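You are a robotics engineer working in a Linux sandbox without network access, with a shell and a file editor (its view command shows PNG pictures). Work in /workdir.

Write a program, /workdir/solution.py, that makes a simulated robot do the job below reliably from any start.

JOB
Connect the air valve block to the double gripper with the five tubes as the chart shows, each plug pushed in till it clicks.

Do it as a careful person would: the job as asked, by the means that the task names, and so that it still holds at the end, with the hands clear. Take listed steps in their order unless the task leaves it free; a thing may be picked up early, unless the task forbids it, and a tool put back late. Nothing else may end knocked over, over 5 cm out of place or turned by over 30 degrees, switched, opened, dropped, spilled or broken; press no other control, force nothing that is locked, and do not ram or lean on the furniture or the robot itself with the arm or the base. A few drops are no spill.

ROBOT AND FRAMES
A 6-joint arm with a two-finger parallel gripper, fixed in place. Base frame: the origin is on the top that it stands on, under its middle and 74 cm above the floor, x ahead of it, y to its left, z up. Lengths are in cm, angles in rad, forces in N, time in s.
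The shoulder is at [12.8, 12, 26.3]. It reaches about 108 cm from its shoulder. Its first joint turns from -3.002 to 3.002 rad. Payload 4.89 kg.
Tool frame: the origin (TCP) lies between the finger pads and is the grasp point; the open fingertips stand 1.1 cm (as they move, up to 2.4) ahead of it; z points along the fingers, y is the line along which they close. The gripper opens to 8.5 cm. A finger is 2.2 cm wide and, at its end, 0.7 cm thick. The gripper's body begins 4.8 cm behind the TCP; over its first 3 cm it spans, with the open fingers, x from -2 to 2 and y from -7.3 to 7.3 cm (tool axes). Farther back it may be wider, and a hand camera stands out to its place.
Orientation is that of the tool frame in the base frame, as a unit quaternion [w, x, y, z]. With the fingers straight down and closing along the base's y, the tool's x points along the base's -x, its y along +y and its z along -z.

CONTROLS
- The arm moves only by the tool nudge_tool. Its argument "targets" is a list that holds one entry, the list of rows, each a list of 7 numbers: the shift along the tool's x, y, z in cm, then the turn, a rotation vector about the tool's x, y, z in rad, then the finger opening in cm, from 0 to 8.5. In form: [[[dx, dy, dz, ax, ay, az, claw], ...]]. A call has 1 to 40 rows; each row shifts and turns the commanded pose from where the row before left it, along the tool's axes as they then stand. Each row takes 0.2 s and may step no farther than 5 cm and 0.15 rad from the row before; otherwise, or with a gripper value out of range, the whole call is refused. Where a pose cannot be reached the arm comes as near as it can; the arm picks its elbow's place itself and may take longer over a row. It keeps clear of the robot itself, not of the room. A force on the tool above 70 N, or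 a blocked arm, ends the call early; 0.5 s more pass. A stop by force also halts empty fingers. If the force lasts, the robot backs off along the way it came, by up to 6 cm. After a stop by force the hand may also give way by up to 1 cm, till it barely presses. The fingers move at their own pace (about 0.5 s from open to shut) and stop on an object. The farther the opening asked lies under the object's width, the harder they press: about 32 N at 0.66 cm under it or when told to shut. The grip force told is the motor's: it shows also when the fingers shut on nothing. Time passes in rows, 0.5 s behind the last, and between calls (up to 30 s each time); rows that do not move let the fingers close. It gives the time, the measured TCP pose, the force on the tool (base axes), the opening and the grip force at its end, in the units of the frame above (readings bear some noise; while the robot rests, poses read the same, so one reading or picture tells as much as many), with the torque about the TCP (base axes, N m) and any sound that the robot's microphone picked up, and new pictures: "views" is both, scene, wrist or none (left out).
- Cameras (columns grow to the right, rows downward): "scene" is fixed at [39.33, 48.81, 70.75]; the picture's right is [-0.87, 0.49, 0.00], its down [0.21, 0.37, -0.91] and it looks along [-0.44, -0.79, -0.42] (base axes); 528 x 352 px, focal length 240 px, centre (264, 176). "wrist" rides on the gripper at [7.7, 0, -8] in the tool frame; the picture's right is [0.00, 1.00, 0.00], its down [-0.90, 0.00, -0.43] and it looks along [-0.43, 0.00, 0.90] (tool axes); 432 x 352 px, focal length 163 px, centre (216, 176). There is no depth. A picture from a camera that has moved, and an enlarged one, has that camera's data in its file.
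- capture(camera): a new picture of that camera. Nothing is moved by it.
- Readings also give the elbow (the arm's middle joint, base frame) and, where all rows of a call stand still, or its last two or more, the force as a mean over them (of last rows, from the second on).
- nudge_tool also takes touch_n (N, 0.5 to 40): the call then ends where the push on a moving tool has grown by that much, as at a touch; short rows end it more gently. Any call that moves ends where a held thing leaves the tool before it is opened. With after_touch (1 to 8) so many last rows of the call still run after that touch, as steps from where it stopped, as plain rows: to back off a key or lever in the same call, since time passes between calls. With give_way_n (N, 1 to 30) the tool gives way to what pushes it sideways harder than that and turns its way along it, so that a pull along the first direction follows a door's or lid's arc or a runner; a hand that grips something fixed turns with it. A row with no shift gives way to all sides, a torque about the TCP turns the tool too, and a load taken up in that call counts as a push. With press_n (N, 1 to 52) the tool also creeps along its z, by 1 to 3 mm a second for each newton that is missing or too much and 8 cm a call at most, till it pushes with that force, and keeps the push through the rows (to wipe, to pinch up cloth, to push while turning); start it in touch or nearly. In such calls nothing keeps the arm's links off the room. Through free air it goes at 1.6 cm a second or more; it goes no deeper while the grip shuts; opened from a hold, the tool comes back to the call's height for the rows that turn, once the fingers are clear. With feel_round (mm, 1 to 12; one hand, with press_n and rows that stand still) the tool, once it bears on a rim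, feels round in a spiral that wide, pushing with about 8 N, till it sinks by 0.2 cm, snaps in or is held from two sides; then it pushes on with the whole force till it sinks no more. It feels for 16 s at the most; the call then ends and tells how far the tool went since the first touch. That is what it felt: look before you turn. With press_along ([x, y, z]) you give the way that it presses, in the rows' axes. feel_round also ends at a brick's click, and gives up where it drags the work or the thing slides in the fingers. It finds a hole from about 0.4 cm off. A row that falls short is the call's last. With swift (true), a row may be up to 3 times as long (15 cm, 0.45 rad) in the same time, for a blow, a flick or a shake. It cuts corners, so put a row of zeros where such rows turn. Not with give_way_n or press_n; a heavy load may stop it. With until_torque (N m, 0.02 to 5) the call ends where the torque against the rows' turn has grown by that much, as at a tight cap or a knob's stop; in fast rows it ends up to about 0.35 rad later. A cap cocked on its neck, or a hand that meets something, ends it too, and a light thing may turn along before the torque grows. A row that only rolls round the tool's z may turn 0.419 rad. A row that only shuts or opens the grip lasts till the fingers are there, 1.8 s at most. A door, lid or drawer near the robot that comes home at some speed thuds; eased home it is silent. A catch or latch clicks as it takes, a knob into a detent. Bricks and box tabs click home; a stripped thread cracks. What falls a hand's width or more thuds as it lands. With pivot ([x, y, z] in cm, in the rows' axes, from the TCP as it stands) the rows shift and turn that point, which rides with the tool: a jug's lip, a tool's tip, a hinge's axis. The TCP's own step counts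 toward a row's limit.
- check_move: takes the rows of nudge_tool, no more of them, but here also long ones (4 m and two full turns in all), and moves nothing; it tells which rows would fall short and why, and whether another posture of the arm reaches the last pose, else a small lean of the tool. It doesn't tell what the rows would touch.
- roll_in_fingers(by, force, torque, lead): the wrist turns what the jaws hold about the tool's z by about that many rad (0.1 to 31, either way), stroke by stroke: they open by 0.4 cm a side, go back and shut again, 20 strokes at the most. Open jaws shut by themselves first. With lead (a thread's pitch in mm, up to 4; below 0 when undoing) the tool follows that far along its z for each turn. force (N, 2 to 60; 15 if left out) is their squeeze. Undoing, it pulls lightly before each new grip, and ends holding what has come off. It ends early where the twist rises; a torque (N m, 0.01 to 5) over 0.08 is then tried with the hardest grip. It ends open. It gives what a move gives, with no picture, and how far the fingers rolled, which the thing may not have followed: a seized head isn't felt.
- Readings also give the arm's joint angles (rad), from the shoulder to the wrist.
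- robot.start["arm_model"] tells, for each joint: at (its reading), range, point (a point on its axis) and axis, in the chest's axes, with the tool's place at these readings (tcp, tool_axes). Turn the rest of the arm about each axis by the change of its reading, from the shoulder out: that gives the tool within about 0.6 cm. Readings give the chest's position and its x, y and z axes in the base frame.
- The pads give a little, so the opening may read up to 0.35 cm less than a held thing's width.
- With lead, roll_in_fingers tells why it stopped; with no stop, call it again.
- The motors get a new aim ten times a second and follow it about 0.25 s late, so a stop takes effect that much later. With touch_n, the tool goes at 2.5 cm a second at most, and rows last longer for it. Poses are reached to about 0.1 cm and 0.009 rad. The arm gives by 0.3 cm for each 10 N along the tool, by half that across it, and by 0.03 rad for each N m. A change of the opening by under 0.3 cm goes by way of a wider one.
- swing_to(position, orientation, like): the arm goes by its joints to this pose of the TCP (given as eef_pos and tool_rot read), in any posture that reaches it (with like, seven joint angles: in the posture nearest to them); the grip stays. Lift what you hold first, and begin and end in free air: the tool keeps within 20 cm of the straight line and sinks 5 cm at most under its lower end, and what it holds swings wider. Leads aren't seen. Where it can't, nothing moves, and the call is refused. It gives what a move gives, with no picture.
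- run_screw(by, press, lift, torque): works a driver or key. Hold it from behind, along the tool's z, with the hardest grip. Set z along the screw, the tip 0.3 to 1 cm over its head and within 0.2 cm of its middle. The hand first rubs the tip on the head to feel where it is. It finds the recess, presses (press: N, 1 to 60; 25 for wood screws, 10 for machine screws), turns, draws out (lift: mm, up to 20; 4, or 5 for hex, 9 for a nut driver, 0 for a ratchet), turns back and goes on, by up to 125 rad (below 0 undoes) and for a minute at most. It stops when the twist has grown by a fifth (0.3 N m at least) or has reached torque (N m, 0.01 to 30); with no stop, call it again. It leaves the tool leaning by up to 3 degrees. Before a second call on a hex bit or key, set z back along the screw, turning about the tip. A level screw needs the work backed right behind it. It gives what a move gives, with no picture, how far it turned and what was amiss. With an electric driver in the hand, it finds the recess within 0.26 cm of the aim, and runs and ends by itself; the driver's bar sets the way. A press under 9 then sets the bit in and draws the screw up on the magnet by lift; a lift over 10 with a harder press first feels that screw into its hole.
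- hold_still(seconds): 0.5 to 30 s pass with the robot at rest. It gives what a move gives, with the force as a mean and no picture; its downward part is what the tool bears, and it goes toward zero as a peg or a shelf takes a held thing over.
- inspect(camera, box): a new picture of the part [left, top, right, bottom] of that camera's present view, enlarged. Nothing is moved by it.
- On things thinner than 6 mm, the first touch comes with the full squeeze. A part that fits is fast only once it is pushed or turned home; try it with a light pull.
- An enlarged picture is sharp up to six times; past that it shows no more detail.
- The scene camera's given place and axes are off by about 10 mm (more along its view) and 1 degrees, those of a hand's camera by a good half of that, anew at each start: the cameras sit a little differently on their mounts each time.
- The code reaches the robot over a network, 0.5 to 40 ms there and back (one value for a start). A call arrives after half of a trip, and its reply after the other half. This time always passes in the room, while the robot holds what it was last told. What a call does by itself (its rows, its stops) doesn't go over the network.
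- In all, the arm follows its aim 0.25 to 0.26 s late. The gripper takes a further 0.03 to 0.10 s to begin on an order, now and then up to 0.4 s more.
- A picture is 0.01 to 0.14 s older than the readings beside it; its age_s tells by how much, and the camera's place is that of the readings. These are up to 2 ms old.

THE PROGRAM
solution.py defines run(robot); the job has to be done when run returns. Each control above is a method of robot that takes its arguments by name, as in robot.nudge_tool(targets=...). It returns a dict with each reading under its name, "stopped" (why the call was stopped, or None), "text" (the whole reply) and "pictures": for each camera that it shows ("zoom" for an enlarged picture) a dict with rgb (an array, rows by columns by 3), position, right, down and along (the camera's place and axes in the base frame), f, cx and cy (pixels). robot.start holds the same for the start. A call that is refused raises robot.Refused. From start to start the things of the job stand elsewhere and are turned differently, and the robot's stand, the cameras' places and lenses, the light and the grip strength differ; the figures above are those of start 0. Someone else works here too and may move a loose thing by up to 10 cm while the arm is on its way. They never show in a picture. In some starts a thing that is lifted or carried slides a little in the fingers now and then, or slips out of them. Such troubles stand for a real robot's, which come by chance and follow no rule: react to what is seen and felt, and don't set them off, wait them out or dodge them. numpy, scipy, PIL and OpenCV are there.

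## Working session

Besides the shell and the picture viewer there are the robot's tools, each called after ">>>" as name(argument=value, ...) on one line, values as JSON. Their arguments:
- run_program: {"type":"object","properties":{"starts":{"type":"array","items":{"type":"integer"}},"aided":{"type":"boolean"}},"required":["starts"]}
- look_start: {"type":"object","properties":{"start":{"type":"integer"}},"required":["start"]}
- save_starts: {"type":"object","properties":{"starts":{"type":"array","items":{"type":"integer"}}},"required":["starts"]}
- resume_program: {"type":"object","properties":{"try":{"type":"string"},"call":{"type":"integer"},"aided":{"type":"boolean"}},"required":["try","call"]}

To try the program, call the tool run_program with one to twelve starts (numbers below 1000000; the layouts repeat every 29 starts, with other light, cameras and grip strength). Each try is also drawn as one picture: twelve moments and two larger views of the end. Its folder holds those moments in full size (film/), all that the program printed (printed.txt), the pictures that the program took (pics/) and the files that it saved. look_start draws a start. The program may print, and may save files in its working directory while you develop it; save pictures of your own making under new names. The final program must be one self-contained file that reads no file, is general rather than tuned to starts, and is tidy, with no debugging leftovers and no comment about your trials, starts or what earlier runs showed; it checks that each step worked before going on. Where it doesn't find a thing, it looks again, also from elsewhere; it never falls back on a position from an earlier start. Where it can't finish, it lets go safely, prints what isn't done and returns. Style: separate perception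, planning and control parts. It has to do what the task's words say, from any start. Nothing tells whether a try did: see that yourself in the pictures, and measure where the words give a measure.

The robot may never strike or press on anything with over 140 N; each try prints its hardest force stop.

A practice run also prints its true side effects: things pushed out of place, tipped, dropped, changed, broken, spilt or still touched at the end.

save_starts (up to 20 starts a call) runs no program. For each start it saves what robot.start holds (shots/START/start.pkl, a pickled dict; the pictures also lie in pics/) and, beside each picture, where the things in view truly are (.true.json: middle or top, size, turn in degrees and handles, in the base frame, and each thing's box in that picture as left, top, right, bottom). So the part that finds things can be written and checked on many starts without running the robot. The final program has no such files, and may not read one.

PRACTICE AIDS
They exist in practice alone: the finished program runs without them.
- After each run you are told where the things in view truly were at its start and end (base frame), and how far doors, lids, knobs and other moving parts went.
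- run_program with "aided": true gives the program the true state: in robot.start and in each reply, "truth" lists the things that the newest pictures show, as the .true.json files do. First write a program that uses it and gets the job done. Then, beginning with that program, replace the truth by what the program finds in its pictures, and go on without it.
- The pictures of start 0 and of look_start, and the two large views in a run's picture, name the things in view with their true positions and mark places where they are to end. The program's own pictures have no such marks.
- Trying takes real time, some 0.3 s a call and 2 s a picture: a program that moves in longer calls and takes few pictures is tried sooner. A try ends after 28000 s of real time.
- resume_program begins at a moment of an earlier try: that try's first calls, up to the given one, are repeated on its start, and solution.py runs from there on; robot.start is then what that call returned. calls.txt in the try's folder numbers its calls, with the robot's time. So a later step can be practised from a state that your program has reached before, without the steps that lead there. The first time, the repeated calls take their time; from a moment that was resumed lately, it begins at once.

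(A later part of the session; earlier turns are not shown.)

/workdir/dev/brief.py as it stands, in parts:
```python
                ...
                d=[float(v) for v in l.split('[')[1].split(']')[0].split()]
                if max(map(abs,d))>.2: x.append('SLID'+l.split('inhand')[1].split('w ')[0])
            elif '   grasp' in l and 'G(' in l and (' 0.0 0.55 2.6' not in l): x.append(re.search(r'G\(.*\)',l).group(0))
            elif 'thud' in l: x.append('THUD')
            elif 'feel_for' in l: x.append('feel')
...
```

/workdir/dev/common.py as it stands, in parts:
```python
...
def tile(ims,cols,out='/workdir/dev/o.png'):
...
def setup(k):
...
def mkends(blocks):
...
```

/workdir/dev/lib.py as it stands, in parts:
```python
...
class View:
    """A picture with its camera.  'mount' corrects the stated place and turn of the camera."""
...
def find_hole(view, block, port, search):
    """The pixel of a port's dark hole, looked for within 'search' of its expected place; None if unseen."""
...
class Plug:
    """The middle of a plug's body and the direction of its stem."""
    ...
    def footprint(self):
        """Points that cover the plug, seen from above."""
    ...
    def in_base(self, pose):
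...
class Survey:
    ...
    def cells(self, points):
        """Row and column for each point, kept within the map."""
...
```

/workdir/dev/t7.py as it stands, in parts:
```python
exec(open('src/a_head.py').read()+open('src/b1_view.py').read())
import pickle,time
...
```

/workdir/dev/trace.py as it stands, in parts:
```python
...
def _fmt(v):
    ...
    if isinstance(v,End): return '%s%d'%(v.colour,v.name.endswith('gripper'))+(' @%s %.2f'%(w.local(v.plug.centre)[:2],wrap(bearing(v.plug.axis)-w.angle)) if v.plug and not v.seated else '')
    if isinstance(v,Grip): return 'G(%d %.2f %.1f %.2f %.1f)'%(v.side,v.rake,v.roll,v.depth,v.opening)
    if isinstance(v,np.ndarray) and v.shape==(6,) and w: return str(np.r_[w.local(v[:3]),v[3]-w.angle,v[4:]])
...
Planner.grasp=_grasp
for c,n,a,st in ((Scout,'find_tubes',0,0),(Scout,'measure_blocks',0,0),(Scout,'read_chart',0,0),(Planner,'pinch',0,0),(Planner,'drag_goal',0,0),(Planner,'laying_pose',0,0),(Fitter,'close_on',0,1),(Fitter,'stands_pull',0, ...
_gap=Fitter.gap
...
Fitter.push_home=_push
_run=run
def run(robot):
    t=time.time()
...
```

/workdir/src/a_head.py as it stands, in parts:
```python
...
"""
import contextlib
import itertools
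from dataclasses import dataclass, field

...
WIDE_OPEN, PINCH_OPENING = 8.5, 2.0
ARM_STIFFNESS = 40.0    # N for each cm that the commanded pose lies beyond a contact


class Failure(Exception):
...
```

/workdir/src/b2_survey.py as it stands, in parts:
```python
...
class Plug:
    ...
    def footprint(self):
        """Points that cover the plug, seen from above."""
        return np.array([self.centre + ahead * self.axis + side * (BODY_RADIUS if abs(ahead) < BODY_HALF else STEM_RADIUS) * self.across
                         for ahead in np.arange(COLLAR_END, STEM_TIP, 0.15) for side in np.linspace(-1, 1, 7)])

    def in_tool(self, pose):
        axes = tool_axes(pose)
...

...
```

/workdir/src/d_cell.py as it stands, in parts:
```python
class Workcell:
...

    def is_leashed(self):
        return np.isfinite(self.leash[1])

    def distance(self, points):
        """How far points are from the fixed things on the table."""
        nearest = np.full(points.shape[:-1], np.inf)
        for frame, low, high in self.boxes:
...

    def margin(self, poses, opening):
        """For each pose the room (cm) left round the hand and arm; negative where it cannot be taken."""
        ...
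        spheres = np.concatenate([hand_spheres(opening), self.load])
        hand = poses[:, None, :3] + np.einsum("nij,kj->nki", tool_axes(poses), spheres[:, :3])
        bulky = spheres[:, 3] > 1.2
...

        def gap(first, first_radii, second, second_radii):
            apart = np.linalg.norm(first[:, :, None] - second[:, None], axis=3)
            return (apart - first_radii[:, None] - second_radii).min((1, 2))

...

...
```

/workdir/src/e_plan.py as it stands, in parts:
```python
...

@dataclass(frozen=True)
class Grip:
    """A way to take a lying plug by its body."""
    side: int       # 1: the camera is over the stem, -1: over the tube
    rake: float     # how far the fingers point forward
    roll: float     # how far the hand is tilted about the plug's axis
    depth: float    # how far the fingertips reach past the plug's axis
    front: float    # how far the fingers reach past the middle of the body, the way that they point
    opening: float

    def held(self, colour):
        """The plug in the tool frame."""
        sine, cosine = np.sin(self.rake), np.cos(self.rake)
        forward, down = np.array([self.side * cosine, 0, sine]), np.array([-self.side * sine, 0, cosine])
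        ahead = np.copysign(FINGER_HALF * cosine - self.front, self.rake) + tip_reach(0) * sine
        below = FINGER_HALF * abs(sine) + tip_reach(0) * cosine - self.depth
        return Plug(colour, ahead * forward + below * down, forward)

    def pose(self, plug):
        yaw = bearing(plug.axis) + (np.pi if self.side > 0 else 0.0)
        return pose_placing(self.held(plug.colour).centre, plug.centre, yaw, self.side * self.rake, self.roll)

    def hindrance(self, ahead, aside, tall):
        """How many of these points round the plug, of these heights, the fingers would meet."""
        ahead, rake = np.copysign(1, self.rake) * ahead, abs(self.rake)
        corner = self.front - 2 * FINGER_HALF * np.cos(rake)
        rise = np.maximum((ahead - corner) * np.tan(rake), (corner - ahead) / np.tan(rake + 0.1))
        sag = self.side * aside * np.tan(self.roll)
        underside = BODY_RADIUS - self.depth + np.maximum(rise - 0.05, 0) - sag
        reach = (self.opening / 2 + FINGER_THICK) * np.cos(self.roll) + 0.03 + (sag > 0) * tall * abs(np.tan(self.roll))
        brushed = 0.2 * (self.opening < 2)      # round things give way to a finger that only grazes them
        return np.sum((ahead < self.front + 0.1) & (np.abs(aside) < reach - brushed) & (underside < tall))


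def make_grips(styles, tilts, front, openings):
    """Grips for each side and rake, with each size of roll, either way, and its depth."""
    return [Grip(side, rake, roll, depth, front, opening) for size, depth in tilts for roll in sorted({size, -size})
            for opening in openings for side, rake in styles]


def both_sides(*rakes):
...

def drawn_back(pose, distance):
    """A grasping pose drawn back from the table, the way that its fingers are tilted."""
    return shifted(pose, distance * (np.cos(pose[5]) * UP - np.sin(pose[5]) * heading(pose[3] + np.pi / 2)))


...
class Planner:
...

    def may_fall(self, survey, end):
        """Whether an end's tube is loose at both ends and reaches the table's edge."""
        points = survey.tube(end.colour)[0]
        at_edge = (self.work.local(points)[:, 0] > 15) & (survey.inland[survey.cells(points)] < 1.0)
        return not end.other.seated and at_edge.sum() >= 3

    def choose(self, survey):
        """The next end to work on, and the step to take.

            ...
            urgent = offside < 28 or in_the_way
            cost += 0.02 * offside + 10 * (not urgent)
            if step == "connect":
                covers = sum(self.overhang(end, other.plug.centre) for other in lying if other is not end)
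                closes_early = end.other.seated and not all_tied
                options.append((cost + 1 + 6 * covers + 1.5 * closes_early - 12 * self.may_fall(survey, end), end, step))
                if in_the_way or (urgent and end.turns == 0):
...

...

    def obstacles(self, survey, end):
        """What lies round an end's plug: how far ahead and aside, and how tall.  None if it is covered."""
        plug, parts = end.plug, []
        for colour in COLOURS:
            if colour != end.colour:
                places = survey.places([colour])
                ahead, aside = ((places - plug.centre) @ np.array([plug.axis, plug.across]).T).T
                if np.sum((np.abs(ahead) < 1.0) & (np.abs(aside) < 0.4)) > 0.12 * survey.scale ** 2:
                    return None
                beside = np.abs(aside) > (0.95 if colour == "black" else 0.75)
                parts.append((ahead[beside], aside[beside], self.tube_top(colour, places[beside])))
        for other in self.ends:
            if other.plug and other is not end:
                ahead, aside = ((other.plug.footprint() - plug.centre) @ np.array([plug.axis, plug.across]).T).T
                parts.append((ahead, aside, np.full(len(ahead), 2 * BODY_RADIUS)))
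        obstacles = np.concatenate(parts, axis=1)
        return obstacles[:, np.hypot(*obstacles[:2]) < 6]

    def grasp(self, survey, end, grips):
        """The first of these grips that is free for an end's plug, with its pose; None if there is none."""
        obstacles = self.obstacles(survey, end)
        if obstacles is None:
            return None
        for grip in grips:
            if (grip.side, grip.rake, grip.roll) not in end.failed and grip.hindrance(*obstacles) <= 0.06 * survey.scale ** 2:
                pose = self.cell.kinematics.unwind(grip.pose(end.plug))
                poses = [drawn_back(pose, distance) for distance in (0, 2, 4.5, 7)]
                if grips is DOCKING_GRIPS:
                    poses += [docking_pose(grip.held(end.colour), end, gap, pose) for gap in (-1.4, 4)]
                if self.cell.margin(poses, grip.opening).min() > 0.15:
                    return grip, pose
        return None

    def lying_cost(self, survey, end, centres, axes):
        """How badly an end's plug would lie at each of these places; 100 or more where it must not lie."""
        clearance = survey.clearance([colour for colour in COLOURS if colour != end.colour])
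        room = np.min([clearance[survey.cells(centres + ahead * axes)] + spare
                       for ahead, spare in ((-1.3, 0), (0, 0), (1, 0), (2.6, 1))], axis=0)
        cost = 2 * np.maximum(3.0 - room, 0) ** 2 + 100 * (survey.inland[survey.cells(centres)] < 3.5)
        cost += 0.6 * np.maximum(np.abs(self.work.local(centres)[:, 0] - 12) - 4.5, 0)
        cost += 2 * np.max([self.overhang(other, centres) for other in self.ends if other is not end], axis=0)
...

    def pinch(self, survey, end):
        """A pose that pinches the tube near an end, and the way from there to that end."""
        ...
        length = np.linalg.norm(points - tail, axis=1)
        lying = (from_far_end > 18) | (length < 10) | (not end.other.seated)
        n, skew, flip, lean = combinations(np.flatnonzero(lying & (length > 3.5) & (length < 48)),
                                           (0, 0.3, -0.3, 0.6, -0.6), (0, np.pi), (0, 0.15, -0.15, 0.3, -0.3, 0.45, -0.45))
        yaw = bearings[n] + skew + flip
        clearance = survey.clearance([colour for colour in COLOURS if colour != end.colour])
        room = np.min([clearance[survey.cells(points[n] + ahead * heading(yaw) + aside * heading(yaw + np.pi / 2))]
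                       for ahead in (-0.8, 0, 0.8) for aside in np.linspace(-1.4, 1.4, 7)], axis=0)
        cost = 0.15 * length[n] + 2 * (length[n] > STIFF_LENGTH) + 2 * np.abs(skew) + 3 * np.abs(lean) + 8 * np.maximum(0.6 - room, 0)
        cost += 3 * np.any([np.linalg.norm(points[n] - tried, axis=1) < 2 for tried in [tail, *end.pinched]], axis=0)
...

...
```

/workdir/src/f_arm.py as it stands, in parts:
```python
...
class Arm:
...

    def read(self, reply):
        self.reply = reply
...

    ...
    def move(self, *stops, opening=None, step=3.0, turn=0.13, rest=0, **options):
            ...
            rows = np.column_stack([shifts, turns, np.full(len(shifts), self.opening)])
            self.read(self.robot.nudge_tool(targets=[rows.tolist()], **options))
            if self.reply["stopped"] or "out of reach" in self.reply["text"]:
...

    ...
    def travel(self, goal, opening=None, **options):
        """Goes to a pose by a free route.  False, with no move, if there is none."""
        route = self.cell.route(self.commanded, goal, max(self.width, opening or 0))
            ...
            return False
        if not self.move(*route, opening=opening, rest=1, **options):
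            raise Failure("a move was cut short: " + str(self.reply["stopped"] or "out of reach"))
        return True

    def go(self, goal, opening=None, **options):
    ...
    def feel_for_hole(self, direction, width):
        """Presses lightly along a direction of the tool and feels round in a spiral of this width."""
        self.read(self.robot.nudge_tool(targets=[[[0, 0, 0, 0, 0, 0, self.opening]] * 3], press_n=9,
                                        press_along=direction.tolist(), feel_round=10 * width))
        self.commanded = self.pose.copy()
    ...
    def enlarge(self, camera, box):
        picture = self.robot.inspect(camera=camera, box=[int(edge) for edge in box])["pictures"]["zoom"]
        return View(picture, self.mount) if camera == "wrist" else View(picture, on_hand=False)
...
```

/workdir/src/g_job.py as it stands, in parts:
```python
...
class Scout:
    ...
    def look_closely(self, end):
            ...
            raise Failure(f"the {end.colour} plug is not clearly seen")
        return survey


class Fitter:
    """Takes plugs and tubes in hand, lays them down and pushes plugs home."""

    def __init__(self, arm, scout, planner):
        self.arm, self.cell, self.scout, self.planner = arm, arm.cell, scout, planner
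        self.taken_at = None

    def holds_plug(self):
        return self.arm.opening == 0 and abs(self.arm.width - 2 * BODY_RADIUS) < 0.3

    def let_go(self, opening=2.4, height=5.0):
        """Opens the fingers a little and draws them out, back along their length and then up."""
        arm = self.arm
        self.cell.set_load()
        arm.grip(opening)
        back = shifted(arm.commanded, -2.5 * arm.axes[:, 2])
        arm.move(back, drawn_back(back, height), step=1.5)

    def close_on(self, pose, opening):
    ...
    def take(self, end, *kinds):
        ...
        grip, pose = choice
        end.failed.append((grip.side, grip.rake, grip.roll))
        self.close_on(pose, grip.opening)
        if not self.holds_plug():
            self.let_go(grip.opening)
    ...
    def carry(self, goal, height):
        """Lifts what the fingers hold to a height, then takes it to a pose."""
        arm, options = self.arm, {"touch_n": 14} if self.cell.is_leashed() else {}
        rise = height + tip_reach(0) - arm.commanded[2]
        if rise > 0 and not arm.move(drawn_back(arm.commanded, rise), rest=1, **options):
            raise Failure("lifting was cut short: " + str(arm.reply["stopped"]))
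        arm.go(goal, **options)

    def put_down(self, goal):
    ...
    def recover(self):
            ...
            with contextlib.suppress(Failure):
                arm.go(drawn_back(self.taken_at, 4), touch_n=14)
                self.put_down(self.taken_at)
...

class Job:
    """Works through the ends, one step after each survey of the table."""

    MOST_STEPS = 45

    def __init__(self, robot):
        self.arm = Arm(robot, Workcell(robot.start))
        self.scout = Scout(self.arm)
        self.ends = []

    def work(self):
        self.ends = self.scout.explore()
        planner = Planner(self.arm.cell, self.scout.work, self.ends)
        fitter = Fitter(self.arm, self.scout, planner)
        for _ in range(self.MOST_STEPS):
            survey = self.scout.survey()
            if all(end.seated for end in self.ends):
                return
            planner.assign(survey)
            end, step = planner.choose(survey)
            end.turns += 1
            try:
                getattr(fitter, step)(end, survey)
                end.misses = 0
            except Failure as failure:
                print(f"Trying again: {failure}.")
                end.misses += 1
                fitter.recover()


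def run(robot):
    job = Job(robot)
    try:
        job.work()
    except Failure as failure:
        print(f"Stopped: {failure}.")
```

View /workdir/runs/021_start35/film/11_492s.png

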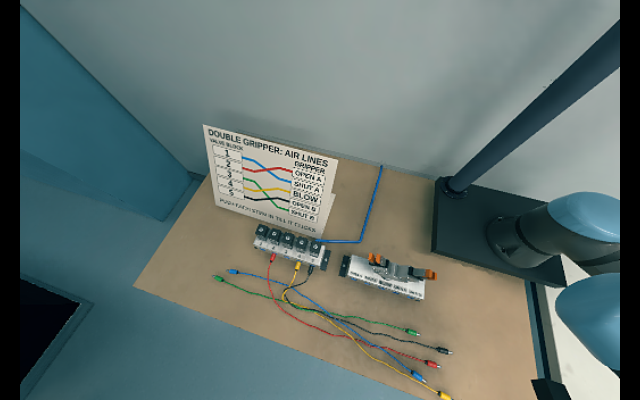

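```bash
cd /workdir; cp -r src src_021; python3 - <<'E'
import re
p='src/e_plan.py';s=open(p).read()
a=s.index('@dataclass(frozen=True)\nclass Grip');b=s.index('def drawn_back')
s=s[:a]+'''@dataclass(frozen=True)
class Grip:
    """A way to take a lying plug."""
    side: int       # 1: the camera is over the stem, -1: over the tube
    rake: float     # how far the fingers point the way of the stem
    place: float    # where on the plug the middle of the fingertips lies
    roll: float     # how far the hand is tilted about the plug's axis
    depth: float    # how far the fingertips reach past the plug's axis
    opening: float

    @property
    def width(self):
        return 2 * (BODY_RADIUS if abs(self.place) < BODY_HALF else STEM_RADIUS)

    @property
    def style(self):
        return self.side, self.rake, self.place, self.roll

    def held(self, colour):
        """The plug in the tool frame."""
        sine, cosine = np.sin(self.rake), np.cos(self.rake)
        forward, down = np.array([self.side * cosine, 0, sine]), np.array([-self.side * sine, 0, cosine])
        return Plug(colour, tip_reach(0) * UP - self.place * forward + (FINGER_HALF * abs(sine) - self.depth) * down, forward)

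    def pose(self, plug):
        yaw = bearing(plug.axis) + (np.pi if self.side > 0 else 0.0)
        return pose_placing(self.held(plug.colour).centre, plug.centre, yaw, self.side * self.rake, self.roll)

    def hindrance(self, ahead, aside, tall):
        """How many of these points round the plug, of these heights, the fingers would meet."""
        rake, half = abs(self.rake), FINGER_HALF * np.cos(self.rake)
        from_heel = np.copysign(1, self.rake) * (ahead - self.place) + half
        rise = np.maximum(from_heel * np.tan(rake), -from_heel / np.tan(rake + 0.1))
        sag = self.side * aside * np.tan(self.roll)
        underside = BODY_RADIUS - self.depth + np.maximum(rise - 0.05, 0) - sag
        reach = (self.opening / 2 + FINGER_THICK) * np.cos(self.roll) + 0.03 + (sag > 0) * tall * abs(np.tan(self.roll))
        brushed = 0.2 * (self.opening < self.width + 0.5)       # round things give way to a finger that only grazes them
        return np.sum((from_heel < 2 * half + 0.1) & (np.abs(aside) < reach - brushed) & (underside < tall))


def make_grips(styles, tilts, openings):
    """Grips for each side, rake and place, with each size of roll, either way, and its depth."""
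    return [Grip(*style, roll, depth, opening) for size, depth in tilts for roll in sorted({size, -size})
            for opening in openings for style in styles]


def both_sides(*styles):
    return [(side, *style) for style in styles for side in (-1, 1)]


TILTS = [(0, 0.55), (0.1, 0.42), (0.2, 0.33), (0, 0.24), (0.3, 0.26)]
DOCKING_GRIPS = make_grips([(-1, 0.25, -0.15), (1, 0.62, 0.05), (1, 0.72, 0.1), (-1, 0.45, -0.1)], TILTS, (2.6, 2.0, 1.7))
MOVING_GRIPS = (make_grips(both_sides((0, 0), (0.25, 0), (-0.25, 0), (0.5, 0), (-0.5, 0)), TILTS, (2.6, 2.0, 1.7))
                + make_grips(both_sides((0, 2.5), (0, -2.42), (0.25, 2.65), (-0.25, -2.55)), [(0, 0.4), (0, 0.22), (0.2, 0.3), (0.4, 0.2)], (1.5, 1.05))
                + make_grips(both_sides((0, 0), (0.2, 0), (-0.2, 0)), [(0.4, 0.16), (0.5, 0.07)], (2.0, 1.7)))


'''+s[b:]

a=s.index('    def may_fall');b=s.index('    def choose')
s=s[:a]+'''    def may_fall(self, survey, end):
        """Whether an end's tube reaches the table's edge, and this end would be the one to slide off."""
        points = survey.tube(end.colour)[0]
        at_edge = (self.work.local(points)[:, 0] > 15) & (survey.inland[survey.cells(points)] < 1.0)
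        limit = 3.0 if end.other.seated else survey.inland[survey.cells(end.other.plug.centre)] if end.other.plug else np.inf
        return at_edge.sum() >= 3 and survey.inland[survey.cells(end.plug.centre)] <= limit

'''+s[b:]
s=s.replace('''            cost += 0.02 * offside + 10 * (not urgent)
''','''            cost += 0.02 * offside + 10 * (not urgent) - 12 * self.may_fall(survey, end)
''').replace(" + 1.5 * closes_early - 12 * self.may_fall(survey, end), end, step))"," + 1.5 * closes_early, end, step))")

a=s.index('    def obstacles');b=s.index('    def pinch')
s=s[:a]+'''    def obstacles(self, survey, end):
        """What lies round an end's plug: how far ahead and aside, and how tall."""
        plug, parts = end.plug, []
        for colour in COLOURS:
            if colour != end.colour:
                places = survey.places([colour])
                ahead, aside = ((places - plug.centre) @ np.array([plug.axis, plug.across]).T).T
                covers = np.sum((np.abs(ahead) < 1.0) & (np.abs(aside) < 0.4)) > 0.12 * survey.scale ** 2
                beside = covers | (np.abs(aside) > (0.95 if colour == "black" else 0.75))
                tall = np.maximum(self.tube_top(colour, places), covers * 2 * (BODY_RADIUS + TUBE_RADIUS))
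                parts.append((ahead[beside], aside[beside], tall[beside]))
        for other in self.ends:
            if other.plug and other is not end:
                ahead, aside = ((other.plug.footprint() - plug.centre) @ np.array([plug.axis, plug.across]).T).T
                parts.append((ahead, aside, np.full(len(ahead), 2 * BODY_RADIUS)))
        obstacles = np.concatenate(parts, axis=1)
        return obstacles[:, np.hypot(*obstacles[:2]) < 6]

    def grasp(self, survey, end, grips):
        """The first of these grips that is free for an end's plug, with its pose; None if there is none."""
        obstacles = self.obstacles(survey, end)
        for grip in grips:
            if grip.style not in end.failed and grip.hindrance(*obstacles) <= 0.06 * survey.scale ** 2:
                pose = self.cell.kinematics.unwind(grip.pose(end.plug))
                if self.reach(end, grip, pose, grips is DOCKING_GRIPS) > 0.15:
                    return grip, pose
        return None

    def reach(self, end, grip, pose, docks):
        """The room left for the arm as it takes a plug at a pose, or array of poses, and if it 'docks', at the port."""
        poses = [drawn_back(pose, distance) for distance in (0, 2, 4.5, 7)]
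        poses += [docking_pose(grip.held(end.colour), end, gap, pose) for gap in (-1.4, 4) if docks]
        return self.cell.margin(np.reshape(poses, (-1, 6)), grip.opening).reshape(len(poses), -1).min(0)

    def lying_cost(self, survey, end, centres, axes):
        """How badly an end's plug would lie at each of these places; 100 or more where it must not lie."""
        clearance = survey.clearance([colour for colour in COLOURS if colour != end.colour])
        room = np.min([clearance[survey.cells(centres + ahead * axes)] + spare
                       for ahead, spare in ((-1.3, 0), (0, 0), (1, 0), (2.6, 1))], axis=0)
        inland = survey.inland[survey.cells(centres)]
        cost = 3 * np.maximum(2.4 - room, 0) ** 2 + 0.5 * np.maximum(6 - inland, 0) + 100 * (inland < 3)
        cost += 2 * np.max([self.overhang(other, centres) for other in self.ends if other is not end], axis=0)
        cost += 0.25 * np.maximum(26 - np.abs(self.along(centres)), 0)
        trail = centres[:, None] - np.arange(3, 14, 2)[:, None] * axes[:, None]
        for other in self.ends:
            if other.plug and other.colour != end.colour:
                cost += 0.8 * np.maximum(3.0 - np.linalg.norm(trail - other.plug.centre, axis=2).min(1), 0) ** 2
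        if end.other.seated:
            cost += 100 * (np.linalg.norm(centres - end.anchor - 6 * self.work.out, axis=1) > TUBE_LENGTH - 7)
        elif end.other.plug:
            pull = np.maximum(np.linalg.norm(centres - end.other.plug.centre, axis=1) - TUBE_LENGTH - 3, 0)
            cost += 0.1 * pull + 0.3 * np.maximum(26 - abs(self.along(end.other.plug.centre)) + pull, 0)
        return cost

    def laying_pose(self, survey, end, held, pose):
        """Where to lay down the plug that the hand holds at this pose, so that it can be taken to its port."""
        outward = np.sign(self.along(end.port) - self.along(end.other.port))
        out, along = combinations(np.arange(4, 22, 0.5), np.arange(-12, 44, 1.5))
        centres = self.work.point(out, outward * along, BODY_RADIUS)
        axes = np.tile(outward * self.work.along, (len(centres), 1))
        way = self.work.local(centres) - self.work.local(held.in_base(pose).centre)
        cost = self.lying_cost(survey, end, centres, axes) + np.abs(way) @ (0.2, 0.08, 0) + 5 * (np.hypot(*way.T[:2]) < 1.5)
        best = np.argsort(cost)[:400]
        places = Plug(end.colour, centres[best], axes[best])
        weakness = np.full(len(best), 20.0)
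        for grip in DOCKING_GRIPS:
            if grip.opening > 2 and grip.rake in (0.25, 0.62):
                usable = self.reach(end, grip, self.cell.kinematics.unwind(grip.pose(places)), True) > 0.3
                weakness[usable] = np.minimum(weakness[usable], 40 * grip.roll ** 2)
        goals = level_pose(held, places.centre, places.axis, pose)
        free = np.minimum(self.cell.margin(goals, 2.6), self.cell.margin(shifted(goals, 4 * UP), 2.6)) > 0.5
        cost = cost[best] + weakness + 100 * ~free
        if cost.min() >= 100:
            raise Failure(f"there is no place to lay the plug for {end.name}")
        return goals[cost.argmin()]

'''+s[b:]
s=s.replace('''    return shifted(pose, distance * (np.cos(pose[5]) * UP - np.sin(pose[5]) * heading(pose[3] + np.pi / 2)))''',
'''    roll = pose[..., 5:]
    return shifted(pose, distance * (np.cos(roll) * UP - np.sin(roll) * heading(pose[..., 3] + np.pi / 2)))''')
s=s.replace('''        lying = (from_far_end > 18) | (length < 10) | (not end.other.seated)
        n, skew, flip, lean = combinations(np.flatnonzero(lying & (length > 3.5) & (length < 48)),
''','''        lying = (from_far_end > 18) | (length < 10) | (not end.other.seated)
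        longest = STIFF_LENGTH if end.plug and end.misses < 2 else 48
        n, skew, flip, lean = combinations(np.flatnonzero(lying & (length > 3.5) & (length < longest)),
''')
s=s.replace('''        yaw = bearings[n] + skew + flip
''','''        if not len(n):
            raise Failure(f"the {end.colour} tube is not seen near its end")
        yaw = bearings[n] + skew + flip
''')
open(p,'w').write(s)

p='src/f_arm.py';s=open(p).read()
s=s.replace('''    def read(self, reply):''','''    def call(self, control, **arguments):
        try:
            return getattr(self.robot, control)(**arguments)
        except self.robot.Refused as refusal:
            raise Failure(f"the robot has refused a call: {refusal}") from refusal

    def read(self, reply):''')
s=s.replace('self.robot.nudge_tool(targets=[rows','self.call("nudge_tool", targets=[rows').replace('''self.robot.nudge_tool(targets=[[[0, 0, 0, 0, 0, 0, self.opening]] * 3], press_n=9,
                                        press''','''self.call("nudge_tool", targets=[[[0, 0, 0, 0, 0, 0, self.opening]] * 3], press_n=9,
                            press''').replace('self.robot.inspect(camera','self.call("inspect", camera')
s=s.replace('''        """Goes to a pose by a free route.  False, with no move, if there is none."""''','''        """Goes to a pose by a free route.  False if there is none, or if the arm falls short."""''')
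s=s.replace('''        if not self.move(*route, opening=opening, rest=1, **options):
            raise Failure("a move was cut short: " + str(self.reply["stopped"] or "out of reach"))
        return True
''','''        arrived = self.move(*route, opening=opening, rest=1, **options)
        if self.reply["stopped"]:
            raise Failure("a move was " + self.reply["stopped"])
        return arrived
''')
open(p,'w').write(s)

p='src/g_job.py';s=open(p).read()
s=s.replace('''        return survey


class Fitter''','''        return survey

    def empty_ports(self, ends):
        """Looks at both blocks.  Returns the ends whose ports show their holes."""
        empty = []
        for block in ends[0].block, ends[1].block:
            if not any(self.arm.aim(block.point(*eye), block.point(0, 0, PORT_HEIGHT), sides=(1, -1)) for eye in ((15, 0, 24), (19, 0, 28))):
                raise Failure("the ports cannot be looked at")
            view = self.arm.look(block.point(0, *combinations((-11.5, 11.5), (0, 9))))
            empty += [end for end in ends if end.block is block and find_hole(view, block, end.port, 0.3) is not None]
        return empty


class Fitter''')
s=s.replace('''    def holds_plug(self):
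        return self.arm.opening == 0 and abs(self.arm.width - 2 * BODY_RADIUS) < 0.3
''','''    def holds(self, width=2 * BODY_RADIUS):
        return self.arm.opening == 0 and abs(self.arm.width - width) < 0.3
''').replace('''        end.failed.append((grip.side, grip.rake, grip.roll))
        self.close_on(pose, grip.opening)
        if not self.holds_plug():''','''        end.failed.append(grip.style)
        self.close_on(pose, grip.opening)
        if not self.holds(grip.width):''').replace('self.holds_plug()','self.holds()')
s=s.replace('''        arm, options = self.arm, {"touch_n": 14} if self.cell.is_leashed() else {}
        rise = height + tip_reach(0) - arm.commanded[2]
        if rise > 0 and not arm.move(drawn_back(arm.commanded, rise), rest=1, **options):
            raise Failure("lifting was cut short: " + str(arm.reply["stopped"]))
        arm.go(goal, **options)
''','''        arm = self.arm
        rise = height + tip_reach(0) - arm.commanded[2]
        if rise > 0 and not arm.move(drawn_back(arm.commanded, rise), rest=1, touch_n=SNAG_FORCE):
            raise Failure("lifting was cut short")
        arm.go(goal, touch_n=SNAG_FORCE)
''').replace("arm.go(drawn_back(self.taken_at, 4), touch_n=14)","arm.go(drawn_back(self.taken_at, 4), touch_n=SNAG_FORCE)")
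a=s.index('class Job:')
s=s[:a]+'''class Job:
    """Works through the ends, one step after each survey of the table."""

    MOST_STEPS, MOST_MISSES = 45, 8

    def __init__(self, robot):
        self.arm = Arm(robot, Workcell(robot.start))
        self.scout = Scout(self.arm)
        self.ends = self.scout.explore()
        self.planner = Planner(self.arm.cell, self.scout.work, self.ends)
        self.fitter = Fitter(self.arm, self.scout, self.planner)

    def open_ends(self):
        return [end for end in self.ends if not end.seated]

    def step(self):
        """Takes the next step.  True once all plugs are seen to sit in their ports."""
        if not self.open_ends():
            for end in self.scout.empty_ports(self.ends):
                end.seated = False
            return not self.open_ends()
        survey = self.scout.survey()
        self.planner.assign(survey)
        end, step = self.planner.choose(survey)
        end.turns += 1
        end.misses += 1
        getattr(self.fitter, step)(end, survey)
        end.misses = 0
        return False

    def work(self):
        """Steps on till the job is done or hopeless.  The hand ends empty and clear of the work."""
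        for _ in range(self.MOST_STEPS):
            try:
                if self.step():
                    return
            except Failure as failure:
                print(f"Trying again: {failure}.")
                self.fitter.recover()
            if min((end.misses for end in self.open_ends()), default=0) >= self.MOST_MISSES:
                break
        self.scout.look_from_above(self.scout.work, 11, 0, 36, (15, 19))


def run(robot):
    try:
        job = Job(robot)
    except Failure as failure:
        print(f"No tube is connected: {failure}.")
        return
    with contextlib.suppress(Failure):
        job.work()
    for end in job.open_ends():
        print(f"Not done: the {end.colour} tube is not connected to {end.name}.")
    if not job.open_ends():
        print("All five tubes are connected.")
'''
open(p,'w').write(s)
p='src/d_cell.py';s=open(p).read()
s=s.replace('''    def is_leashed(self):
        return np.isfinite(self.leash[1])

''','');open(p,'w').write(s)
p='src/a_head.py';s=open(p).read()
s=s.replace("beyond a contact\n","beyond a contact\nSNAG_FORCE = 14.0       # a pull this strong ends a move with something in the hand\n");open(p,'w').write(s)

p='dev/trace.py';s=open(p).read()
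s=s.replace("'G(%d %.2f %.1f %.2f %.1f)'%(v.side,v.rake,v.roll,v.depth,v.opening)","'G(%d %.2f %.1f %.2f %.1f%s)'%(v.side,v.rake,v.roll,v.depth,v.opening,' STEM' if v.place>2 else ' COLLAR' if v.place<-2 else '')")
s=s.replace("(Arm,'feel_for_hole',0,1))","(Arm,'feel_for_hole',0,1),(Scout,'empty_ports',0,0))")
s=s.replace("_run=run\n",'''_mv=Arm.move
def _move(s,*stops,**k):
    r=_mv(s,*stops,**k)
    if not r and not s.reply['stopped']: print('   SHORT',s.pose-stops[-1],s.force,s.reply['joint angles'])
    return r
Arm.move=_move
_run=run
''')
open(p,'w').write(s)
s=open('dev/brief.py').read()
s=s.replace("            elif 'thud' in l","            elif 'SHORT' in l: x.append(l[:60])\n            elif 'empty_ports' in l: x.append('check'+l.split('->')[1])\n            elif 'thud' in l").replace("if max(map(abs,d))>.2: x.append('SLID'+l.split('inhand')[1].split('w ')[0])","if max(map(abs,d))>.17: x.append('SLID'+l.split('inhand')[1].split('w ')[0])")
open('dev/brief.py','w').write(s)
E
sh dev/mk.sh dev/trace.py; cat > dev/t17.py <<'E'
from common import *
import collections;C=collections.Counter()
for k in range(20):
    D,blocks,work,cell=setup(k);t=time.time()
    S=Survey([View(p,D['mount']) for p in D['top']],work,(-6,27),(-52,52),cell.hiding)
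    ends=mkends(blocks);P=Planner(cell,work,ends);P.assign(S);out=[]
    for e in ends:
        g=e.plug and P.grasp(S,e,DOCKING_GRIPS)
        if g: C[g[0].side,g[0].depth]+=1;continue
        g=e.plug and P.grasp(S,e,MOVING_GRIPS);w=e.plug and tuple(work.local(e.plug.centre)[:2].round(1).tolist())
        if g:
            g,p=g;t1=time.time();L=P.laying_pose(S,e,g.held(e.colour),p);C['move']+=1
            out.append('%s%s m(%d,%.2f,%.1f,%.1f,%.2f)>%s'%(e.name,w,g.side,g.rake,g.place,g.roll,g.opening,work.local(g.held('red').in_base(L).centre)[:2].round().astype(int)))
        else: out.append('%s%s DRAG'%(e.name,w))
    c=P.choose(S);print(k,'%.1f'%(time.time()-t),' '.join(out),'->',c[0].name,c[1])
print(C)
E
python3 dev/t17.py
```

```text
0 35.3 green0(-0.9, -35.1) m(-1,0.00,0.0,-0.1,2.60)>[  8 -36] yellow0(1.7, -23.5) DRAG black1(4.0, 27.7) m(-1,0.00,0.0,0.0,2.00)>[ 9 30] -> black1 move
1 29.3 blue1(12.6, 26.2) m(1,-0.25,-2.5,0.2,1.05)>[17 27] black1(10.7, 27.6) m(-1,0.25,2.6,0.0,1.50)>[ 7 27] -> blue1 move
2 20.8 black1(0.6, 32.9) m(1,0.25,0.0,0.0,2.60)>[ 6 33] -> yellow0 connect
3 36.3 black0(2.2, -27.9) m(-1,-0.25,0.0,0.0,2.60)>[  6 -29] black1(-0.2, 32.7) m(1,0.50,0.0,-0.3,2.60)>[ 7 33] -> black0 move
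4 18.7 blue1(16.4, 27.5) m(-1,-0.50,0.0,-0.1,1.70)>[ 9 29] -> blue1 move
5 29.0 green0(2.7, -24.2) m(-1,-0.50,0.0,-0.3,2.00)>[  5 -30] black1(2.6, 27.7) m(1,0.00,2.5,-0.4,1.50)>[ 9 27] -> green0 move
6 37.6 green1(2.4, 19.3) m(1,0.25,2.6,-0.4,1.50)>[ 8 27] black1(5.3, 26.8) m(-1,-0.25,0.0,0.0,2.60)>[ 7 27] -> green1 move
7 31.3 green1(7.2, 28.0) m(1,-0.50,0.0,-0.3,2.60)>[15 29] black1(6.2, 25.1) m(-1,0.00,-2.4,0.0,1.50)>[15 32] -> black1 move
8 26.5 black1(3.0, 21.7) m(1,0.20,0.0,-0.4,2.00)>[ 8 27] -> black1 move
9 36.4 yellow0(2.1, -25.4) m(-1,-0.50,0.0,-0.2,2.00)>[  5 -27] black1(5.7, 26.1) m(-1,-0.25,0.0,0.0,2.60)>[ 7 27] -> yellow0 move
10 30.8 blue1(17.4, 26.2) m(-1,-0.25,0.0,-0.2,1.70)>[16 32] black1(0.1, 32.8) m(1,0.25,0.0,0.0,2.60)>[ 4 33] -> blue1 move
11 10.4  -> blue1 connect
12 20.4 black1(3.0, 31.2) m(1,0.25,0.0,-0.2,2.60)>[ 7 28] -> yellow0 connect
13 52.8 blue1(3.0, 18.3) m(1,0.25,2.6,-0.4,1.50)>[ 7 15] yellow0(2.8, -15.5) m(-1,0.00,-2.4,-0.4,1.05)>[ 15 -27] yellow1(1.4, 45.1) m(1,0.00,0.0,-0.5,2.00)>[20 42] -> yellow0 move
14 21.2 blue1(17.7, 18.7) m(-1,0.00,-2.4,0.0,1.05)>[17 33] black1(2.9, 22.0) DRAG -> blue1 move
15 21.6 black1(3.2, 24.0) m(1,-0.50,0.0,-0.2,1.70)>[ 7 27] -> black1 move
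16 21.5 blue1(1.0, 17.0) DRAG black0(8.6, -29.0) m(-1,0.00,-2.4,0.0,1.05)>[ 12 -32] -> yellow0 connect
17 31.1 green1(4.1, 20.7) m(1,0.25,0.0,-0.2,2.00)>[ 4 33] yellow0(0.9, -18.6) DRAG -> green1 move
18 20.0 blue1(2.5, 15.3) DRAG yellow0(3.0, -17.8) m(-1,0.00,-2.4,-0.4,1.05)>[ 11 -27] -> yellow0 move
19 30.8 yellow0(1.3, -20.8) DRAG black1(6.2, 24.0) m(-1,0.25,0.0,0.0,2.60)>[ 5 33] -> black1 move
Counter({(-1, 0.55): 65, (1, 0.55): 36, 'move': 29, (1, 0.42): 16, (1, 0.33): 14, (-1, 0.33): 11, (-1, 0.42): 8, (1, 0.26): 7, (-1, 0.26): 6, (1, 0.24): 2})
```

```bash
cd /workdir; nproc; cat > dev/t32.py <<'E'
from common import *
import cProfile,pstats
D,blocks,work,cell=setup(13)
S=Survey([View(p,D['mount']) for p in D['top']],work,(-6,27),(-52,52),cell.hiding)
ends=mkends(blocks);P=Planner(cell,work,ends);P.assign(S)
p=cell.kinematics.unwind(DOCKING_GRIPS[0].pose(ends[0].plug))
for n in 1,6,100,2000:
    t=time.time();cell.margin(np.tile(p,(n,1)),2.6);print(n,time.time()-t)
pr=cProfile.Profile();pr.enable();P.choose(S);P.laying_pose(S,ends[0],DOCKING_GRIPS[0].held('red'),p);pr.disable();pstats.Stats(pr).sort_stats('cumtime').print_stats(14)
E
python3 dev/t32.py | cut -c1-150
```

```text
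2
1 0.01585221290588379
6 0.010847806930541992
100 0.03315925598144531
2000 0.5309138298034668
         5776512 function calls (5776472 primitive calls) in 27.572 seconds

   Ordered by: cumulative time
   List reduced from 250 to 14 due to restriction <14>

   ncalls  tottime  percall  cumtime  percall filename:lineno(function)
      959    0.029    0.000   19.422    0.020 /workdir/dev/lib.py:989(reach)
      961    0.459    0.000   18.957    0.020 /workdir/dev/lib.py:714(margin)
        1    0.000    0.000   18.298   18.298 /workdir/dev/lib.py:925(choose)
       10    0.000    0.000   16.911    1.691 /workdir/dev/lib.py:905(next_step)
       13    0.059    0.005   16.911    1.301 /workdir/dev/lib.py:979(grasp)
     2883    3.148    0.001   13.989    0.005 /workdir/dev/lib.py:705(distance)
        1    0.001    0.001    9.273    9.273 /workdir/dev/lib.py:1015(laying_pose)
    35079    1.643    0.000    5.360    0.000 /workdir/dev/lib.py:123(local)
    97837    5.217    0.000    5.217    0.000 {method 'reduce' of 'numpy.ufunc' objects}
       13    0.031    0.002    4.174    0.321 /workdir/dev/lib.py:961(obstacles)
      117    0.284    0.002    3.933    0.034 /workdir/dev/lib.py:347(footprint)
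    35090    0.184    0.000    3.719    0.000 /workdir/dev/lib.py:116(axes)
    23920    0.099    0.000    3.512    0.000 /workdir/dev/lib.py:343(across)
```

```bash
cd /workdir; python3 - <<'E'
p='src/a_head.py';s=open(p).read()
s=s.replace("import contextlib\n","import contextlib\nimport functools\n").replace('''    @property
    def out(self)''','''    @functools.cached_property
    def out(self)''').replace('''    @property
    def along(self)''','''    @functools.cached_property
    def along(self)''').replace('''    @property
    def axes(self)''','''    @functools.cached_property
    def axes(self)''')
open(p,'w').write(s)
p='src/b2_survey.py';s=open(p).read()
a=s.index('        return np.array([self.centre + ahead * self.axis + side');b=s.index('    def in_tool')
s=s[:a]+'''        ahead, side = combinations(np.arange(COLLAR_END, STEM_TIP, 0.15), np.linspace(-1, 1, 7))
        aside = side * np.where(np.abs(ahead) < BODY_HALF, BODY_RADIUS, STEM_RADIUS)
        return self.centre + np.outer(ahead, self.axis) + np.outer(aside, self.across)

'''+s[b:]
open(p,'w').write(s)
p='src/d_cell.py';s=open(p).read()
a=s.index('        nearest = np.full(points.shape[:-1], np.inf)');b=s.index('    def margin')
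s=s[:a]+'''        nearest, columns = np.inf, points.reshape(-1, 3).T
        for frame, low, high in self.boxes:
            middle, half = np.add(high, low) / 2 + frame.origin @ frame.axes, np.subtract(high, low) / 2
            beyond = np.abs(frame.axes.T @ columns - middle[:, None]) - half[:, None]
            nearest = np.minimum(nearest, np.sqrt((np.maximum(beyond, 0) ** 2).sum(0)) + np.minimum(beyond.max(0), 0))
        return nearest.reshape(points.shape[:-1])

'''+s[b:]
s=s.replace('''            apart = np.linalg.norm(first[:, :, None] - second[:, None], axis=3)
''','''            apart = np.sqrt(sum((first[:, :, None, n] - second[:, None, :, n]) ** 2 for n in range(3)))
''').replace('''np.einsum("nij,kj->nki", tool_axes(poses), spheres[:, :3])''','''spheres[:, :3] @ tool_axes(poses).transpose(0, 2, 1)''')
open(p,'w').write(s)
p='src/e_plan.py';s=open(p).read()
s=s.replace('''        longest = STIFF_LENGTH if end.plug and end.misses < 2 else 48
''','').replace("(length < longest)","(length < 48)").replace("cost = 0.15 * length[n] + 2 * (length[n] > STIFF_LENGTH)","cost = 0.15 * length[n] + 6 * (length[n] > STIFF_LENGTH)")
a=s.index('        for grip in grips:\n            if grip.style');b=s.index('    def reach')
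s=s[:a]+'''        free = (grip for grip in grips if grip.style not in end.failed and grip.hindrance(*obstacles) <= 0.06 * survey.scale ** 2)
        for grip in free:
            pose = self.cell.kinematics.unwind(grip.pose(end.plug))
            if self.reach(end, grip, pose, grips is DOCKING_GRIPS) > 0.15:
                return grip, pose
        return None

'''+s[b:]
s=s.replace("best = np.argsort(cost)[:400]","best = np.argsort(cost)[:250]")
s=s.replace("make_grips(both_sides((0, 0), (0.2, 0), (-0.2, 0)), [(0.4","make_grips(both_sides((0, 0), (0.2, -0.3), (-0.2, 0.3)), [(0.4")
open(p,'w').write(s)
E
sh dev/mk.sh dev/trace.py; python3 dev/t32.py | cut -c1-150 | head -20; python3 dev/t17.py
```

```text
1 0.005002737045288086
6 0.004870891571044922
100 0.008899688720703125
2000 0.10464119911193848
         1504281 function calls (1504241 primitive calls) in 11.168 seconds

   Ordered by: cumulative time
   List reduced from 249 to 14 due to restriction <14>

   ncalls  tottime  percall  cumtime  percall filename:lineno(function)
        1    0.000    0.000    9.508    9.508 /workdir/dev/lib.py:927(choose)
       10    0.000    0.000    8.146    0.815 /workdir/dev/lib.py:907(next_step)
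       13    0.018    0.001    8.146    0.627 /workdir/dev/lib.py:981(grasp)
      959    0.026    0.000    7.265    0.008 /workdir/dev/lib.py:991(reach)
      961    0.455    0.000    6.722    0.007 /workdir/dev/lib.py:716(margin)
     2883    2.810    0.001    3.411    0.001 /workdir/dev/lib.py:707(distance)
     1920    1.088    0.001    3.246    0.002 /workdir/dev/lib.py:609(solve)
        1    0.001    0.001    1.661    1.661 /workdir/dev/lib.py:1017(laying_pose)
      959    0.046    0.000    1.609    0.002 /workdir/dev/lib.py:644(unwind)
       10    0.001    0.000    1.357    0.136 /workdir/dev/lib.py:920(may_fall)
0 11.9 green0(-0.9, -35.1) m(-1,0.00,0.0,-0.1,2.60)>[  8 -36] yellow0(1.7, -23.5) DRAG black1(4.0, 27.7) m(-1,0.00,0.0,0.0,2.00)>[ 9 30] -> black1 move
1 8.9 blue1(12.6, 26.2) m(1,-0.25,-2.5,0.2,1.05)>[17 27] black1(10.7, 27.6) m(-1,0.25,2.6,0.0,1.50)>[ 7 27] -> blue1 move
2 7.1 black1(0.6, 32.9) m(1,0.25,0.0,0.0,2.60)>[ 6 33] -> yellow0 connect
3 13.2 black0(2.2, -27.9) m(-1,-0.25,0.0,0.0,2.60)>[  6 -29] black1(-0.2, 32.7) m(1,0.50,0.0,-0.3,2.60)>[ 7 33] -> black0 move
4 6.3 blue1(16.4, 27.5) m(-1,-0.50,0.0,-0.1,1.70)>[ 9 29] -> blue1 move
5 11.7 green0(2.7, -24.2) m(-1,-0.50,0.0,-0.3,2.00)>[  5 -30] black1(2.6, 27.7) m(1,0.00,2.5,-0.4,1.50)>[ 9 27] -> green0 move
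6 15.4 green1(2.4, 19.3) m(1,0.25,2.6,-0.4,1.50)>[ 8 27] black1(5.3, 26.8) m(-1,-0.25,0.0,0.0,2.60)>[ 7 27] -> green1 move
7 9.3 green1(7.2, 28.0) m(1,-0.50,0.0,-0.3,2.60)>[15 29] black1(6.2, 25.1) m(-1,0.00,-2.4,0.0,1.50)>[15 32] -> black1 move
8 12.2 black1(3.0, 21.7) m(1,0.20,-0.3,-0.4,2.00)>[ 8 27] -> black1 move
9 13.0 yellow0(2.1, -25.4) m(-1,-0.50,0.0,-0.2,2.00)>[  5 -27] black1(5.7, 26.1) m(-1,-0.25,0.0,0.0,2.60)>[ 7 27] -> yellow0 move
10 9.3 blue1(17.4, 26.2) m(-1,-0.25,0.0,-0.2,1.70)>[16 32] black1(0.1, 32.8) m(1,0.25,0.0,0.0,2.60)>[ 4 33] -> blue1 move
11 4.8  -> blue1 connect
12 7.2 black1(3.0, 31.2) m(1,0.25,0.0,-0.2,2.60)>[ 7 28] -> yellow0 connect
13 20.0 blue1(3.0, 18.3) m(1,0.25,2.6,-0.4,1.50)>[ 7 15] yellow0(2.8, -15.5) m(-1,0.00,-2.4,-0.4,1.05)>[ 15 -27] yellow1(1.4, 45.1) m(1,0.00,0.0,-0.5,2.00)>[20 42] -> yellow0 move
14 8.8 blue1(17.7, 18.7) m(-1,0.00,-2.4,0.0,1.05)>[17 33] black1(2.9, 22.0) DRAG -> blue1 move
15 8.5 black1(3.2, 24.0) m(1,-0.50,0.0,-0.2,1.70)>[ 7 27] -> black1 move
16 7.6 blue1(1.0, 17.0) DRAG black0(8.6, -29.0) m(-1,0.00,-2.4,0.0,1.05)>[ 12 -32] -> yellow0 connect
17 14.6 green1(4.1, 20.7) m(1,0.25,0.0,-0.2,2.00)>[ 4 33] yellow0(0.9, -18.6) DRAG -> green1 move
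18 7.7 blue1(2.5, 15.3) DRAG yellow0(3.0, -17.8) m(-1,0.00,-2.4,-0.4,1.05)>[ 11 -27] -> yellow0 move
19 13.9 yellow0(1.3, -20.8) DRAG black1(6.2, 24.0) m(-1,0.25,0.0,0.0,2.60)>[ 5 33] -> black1 move
Counter({(-1, 0.55): 65, (1, 0.55): 36, 'move': 29, (1, 0.42): 16, (1, 0.33): 14, (-1, 0.33): 11, (-1, 0.42): 8, (1, 0.26): 7, (-1, 0.26): 6, (1, 0.24): 2})
```

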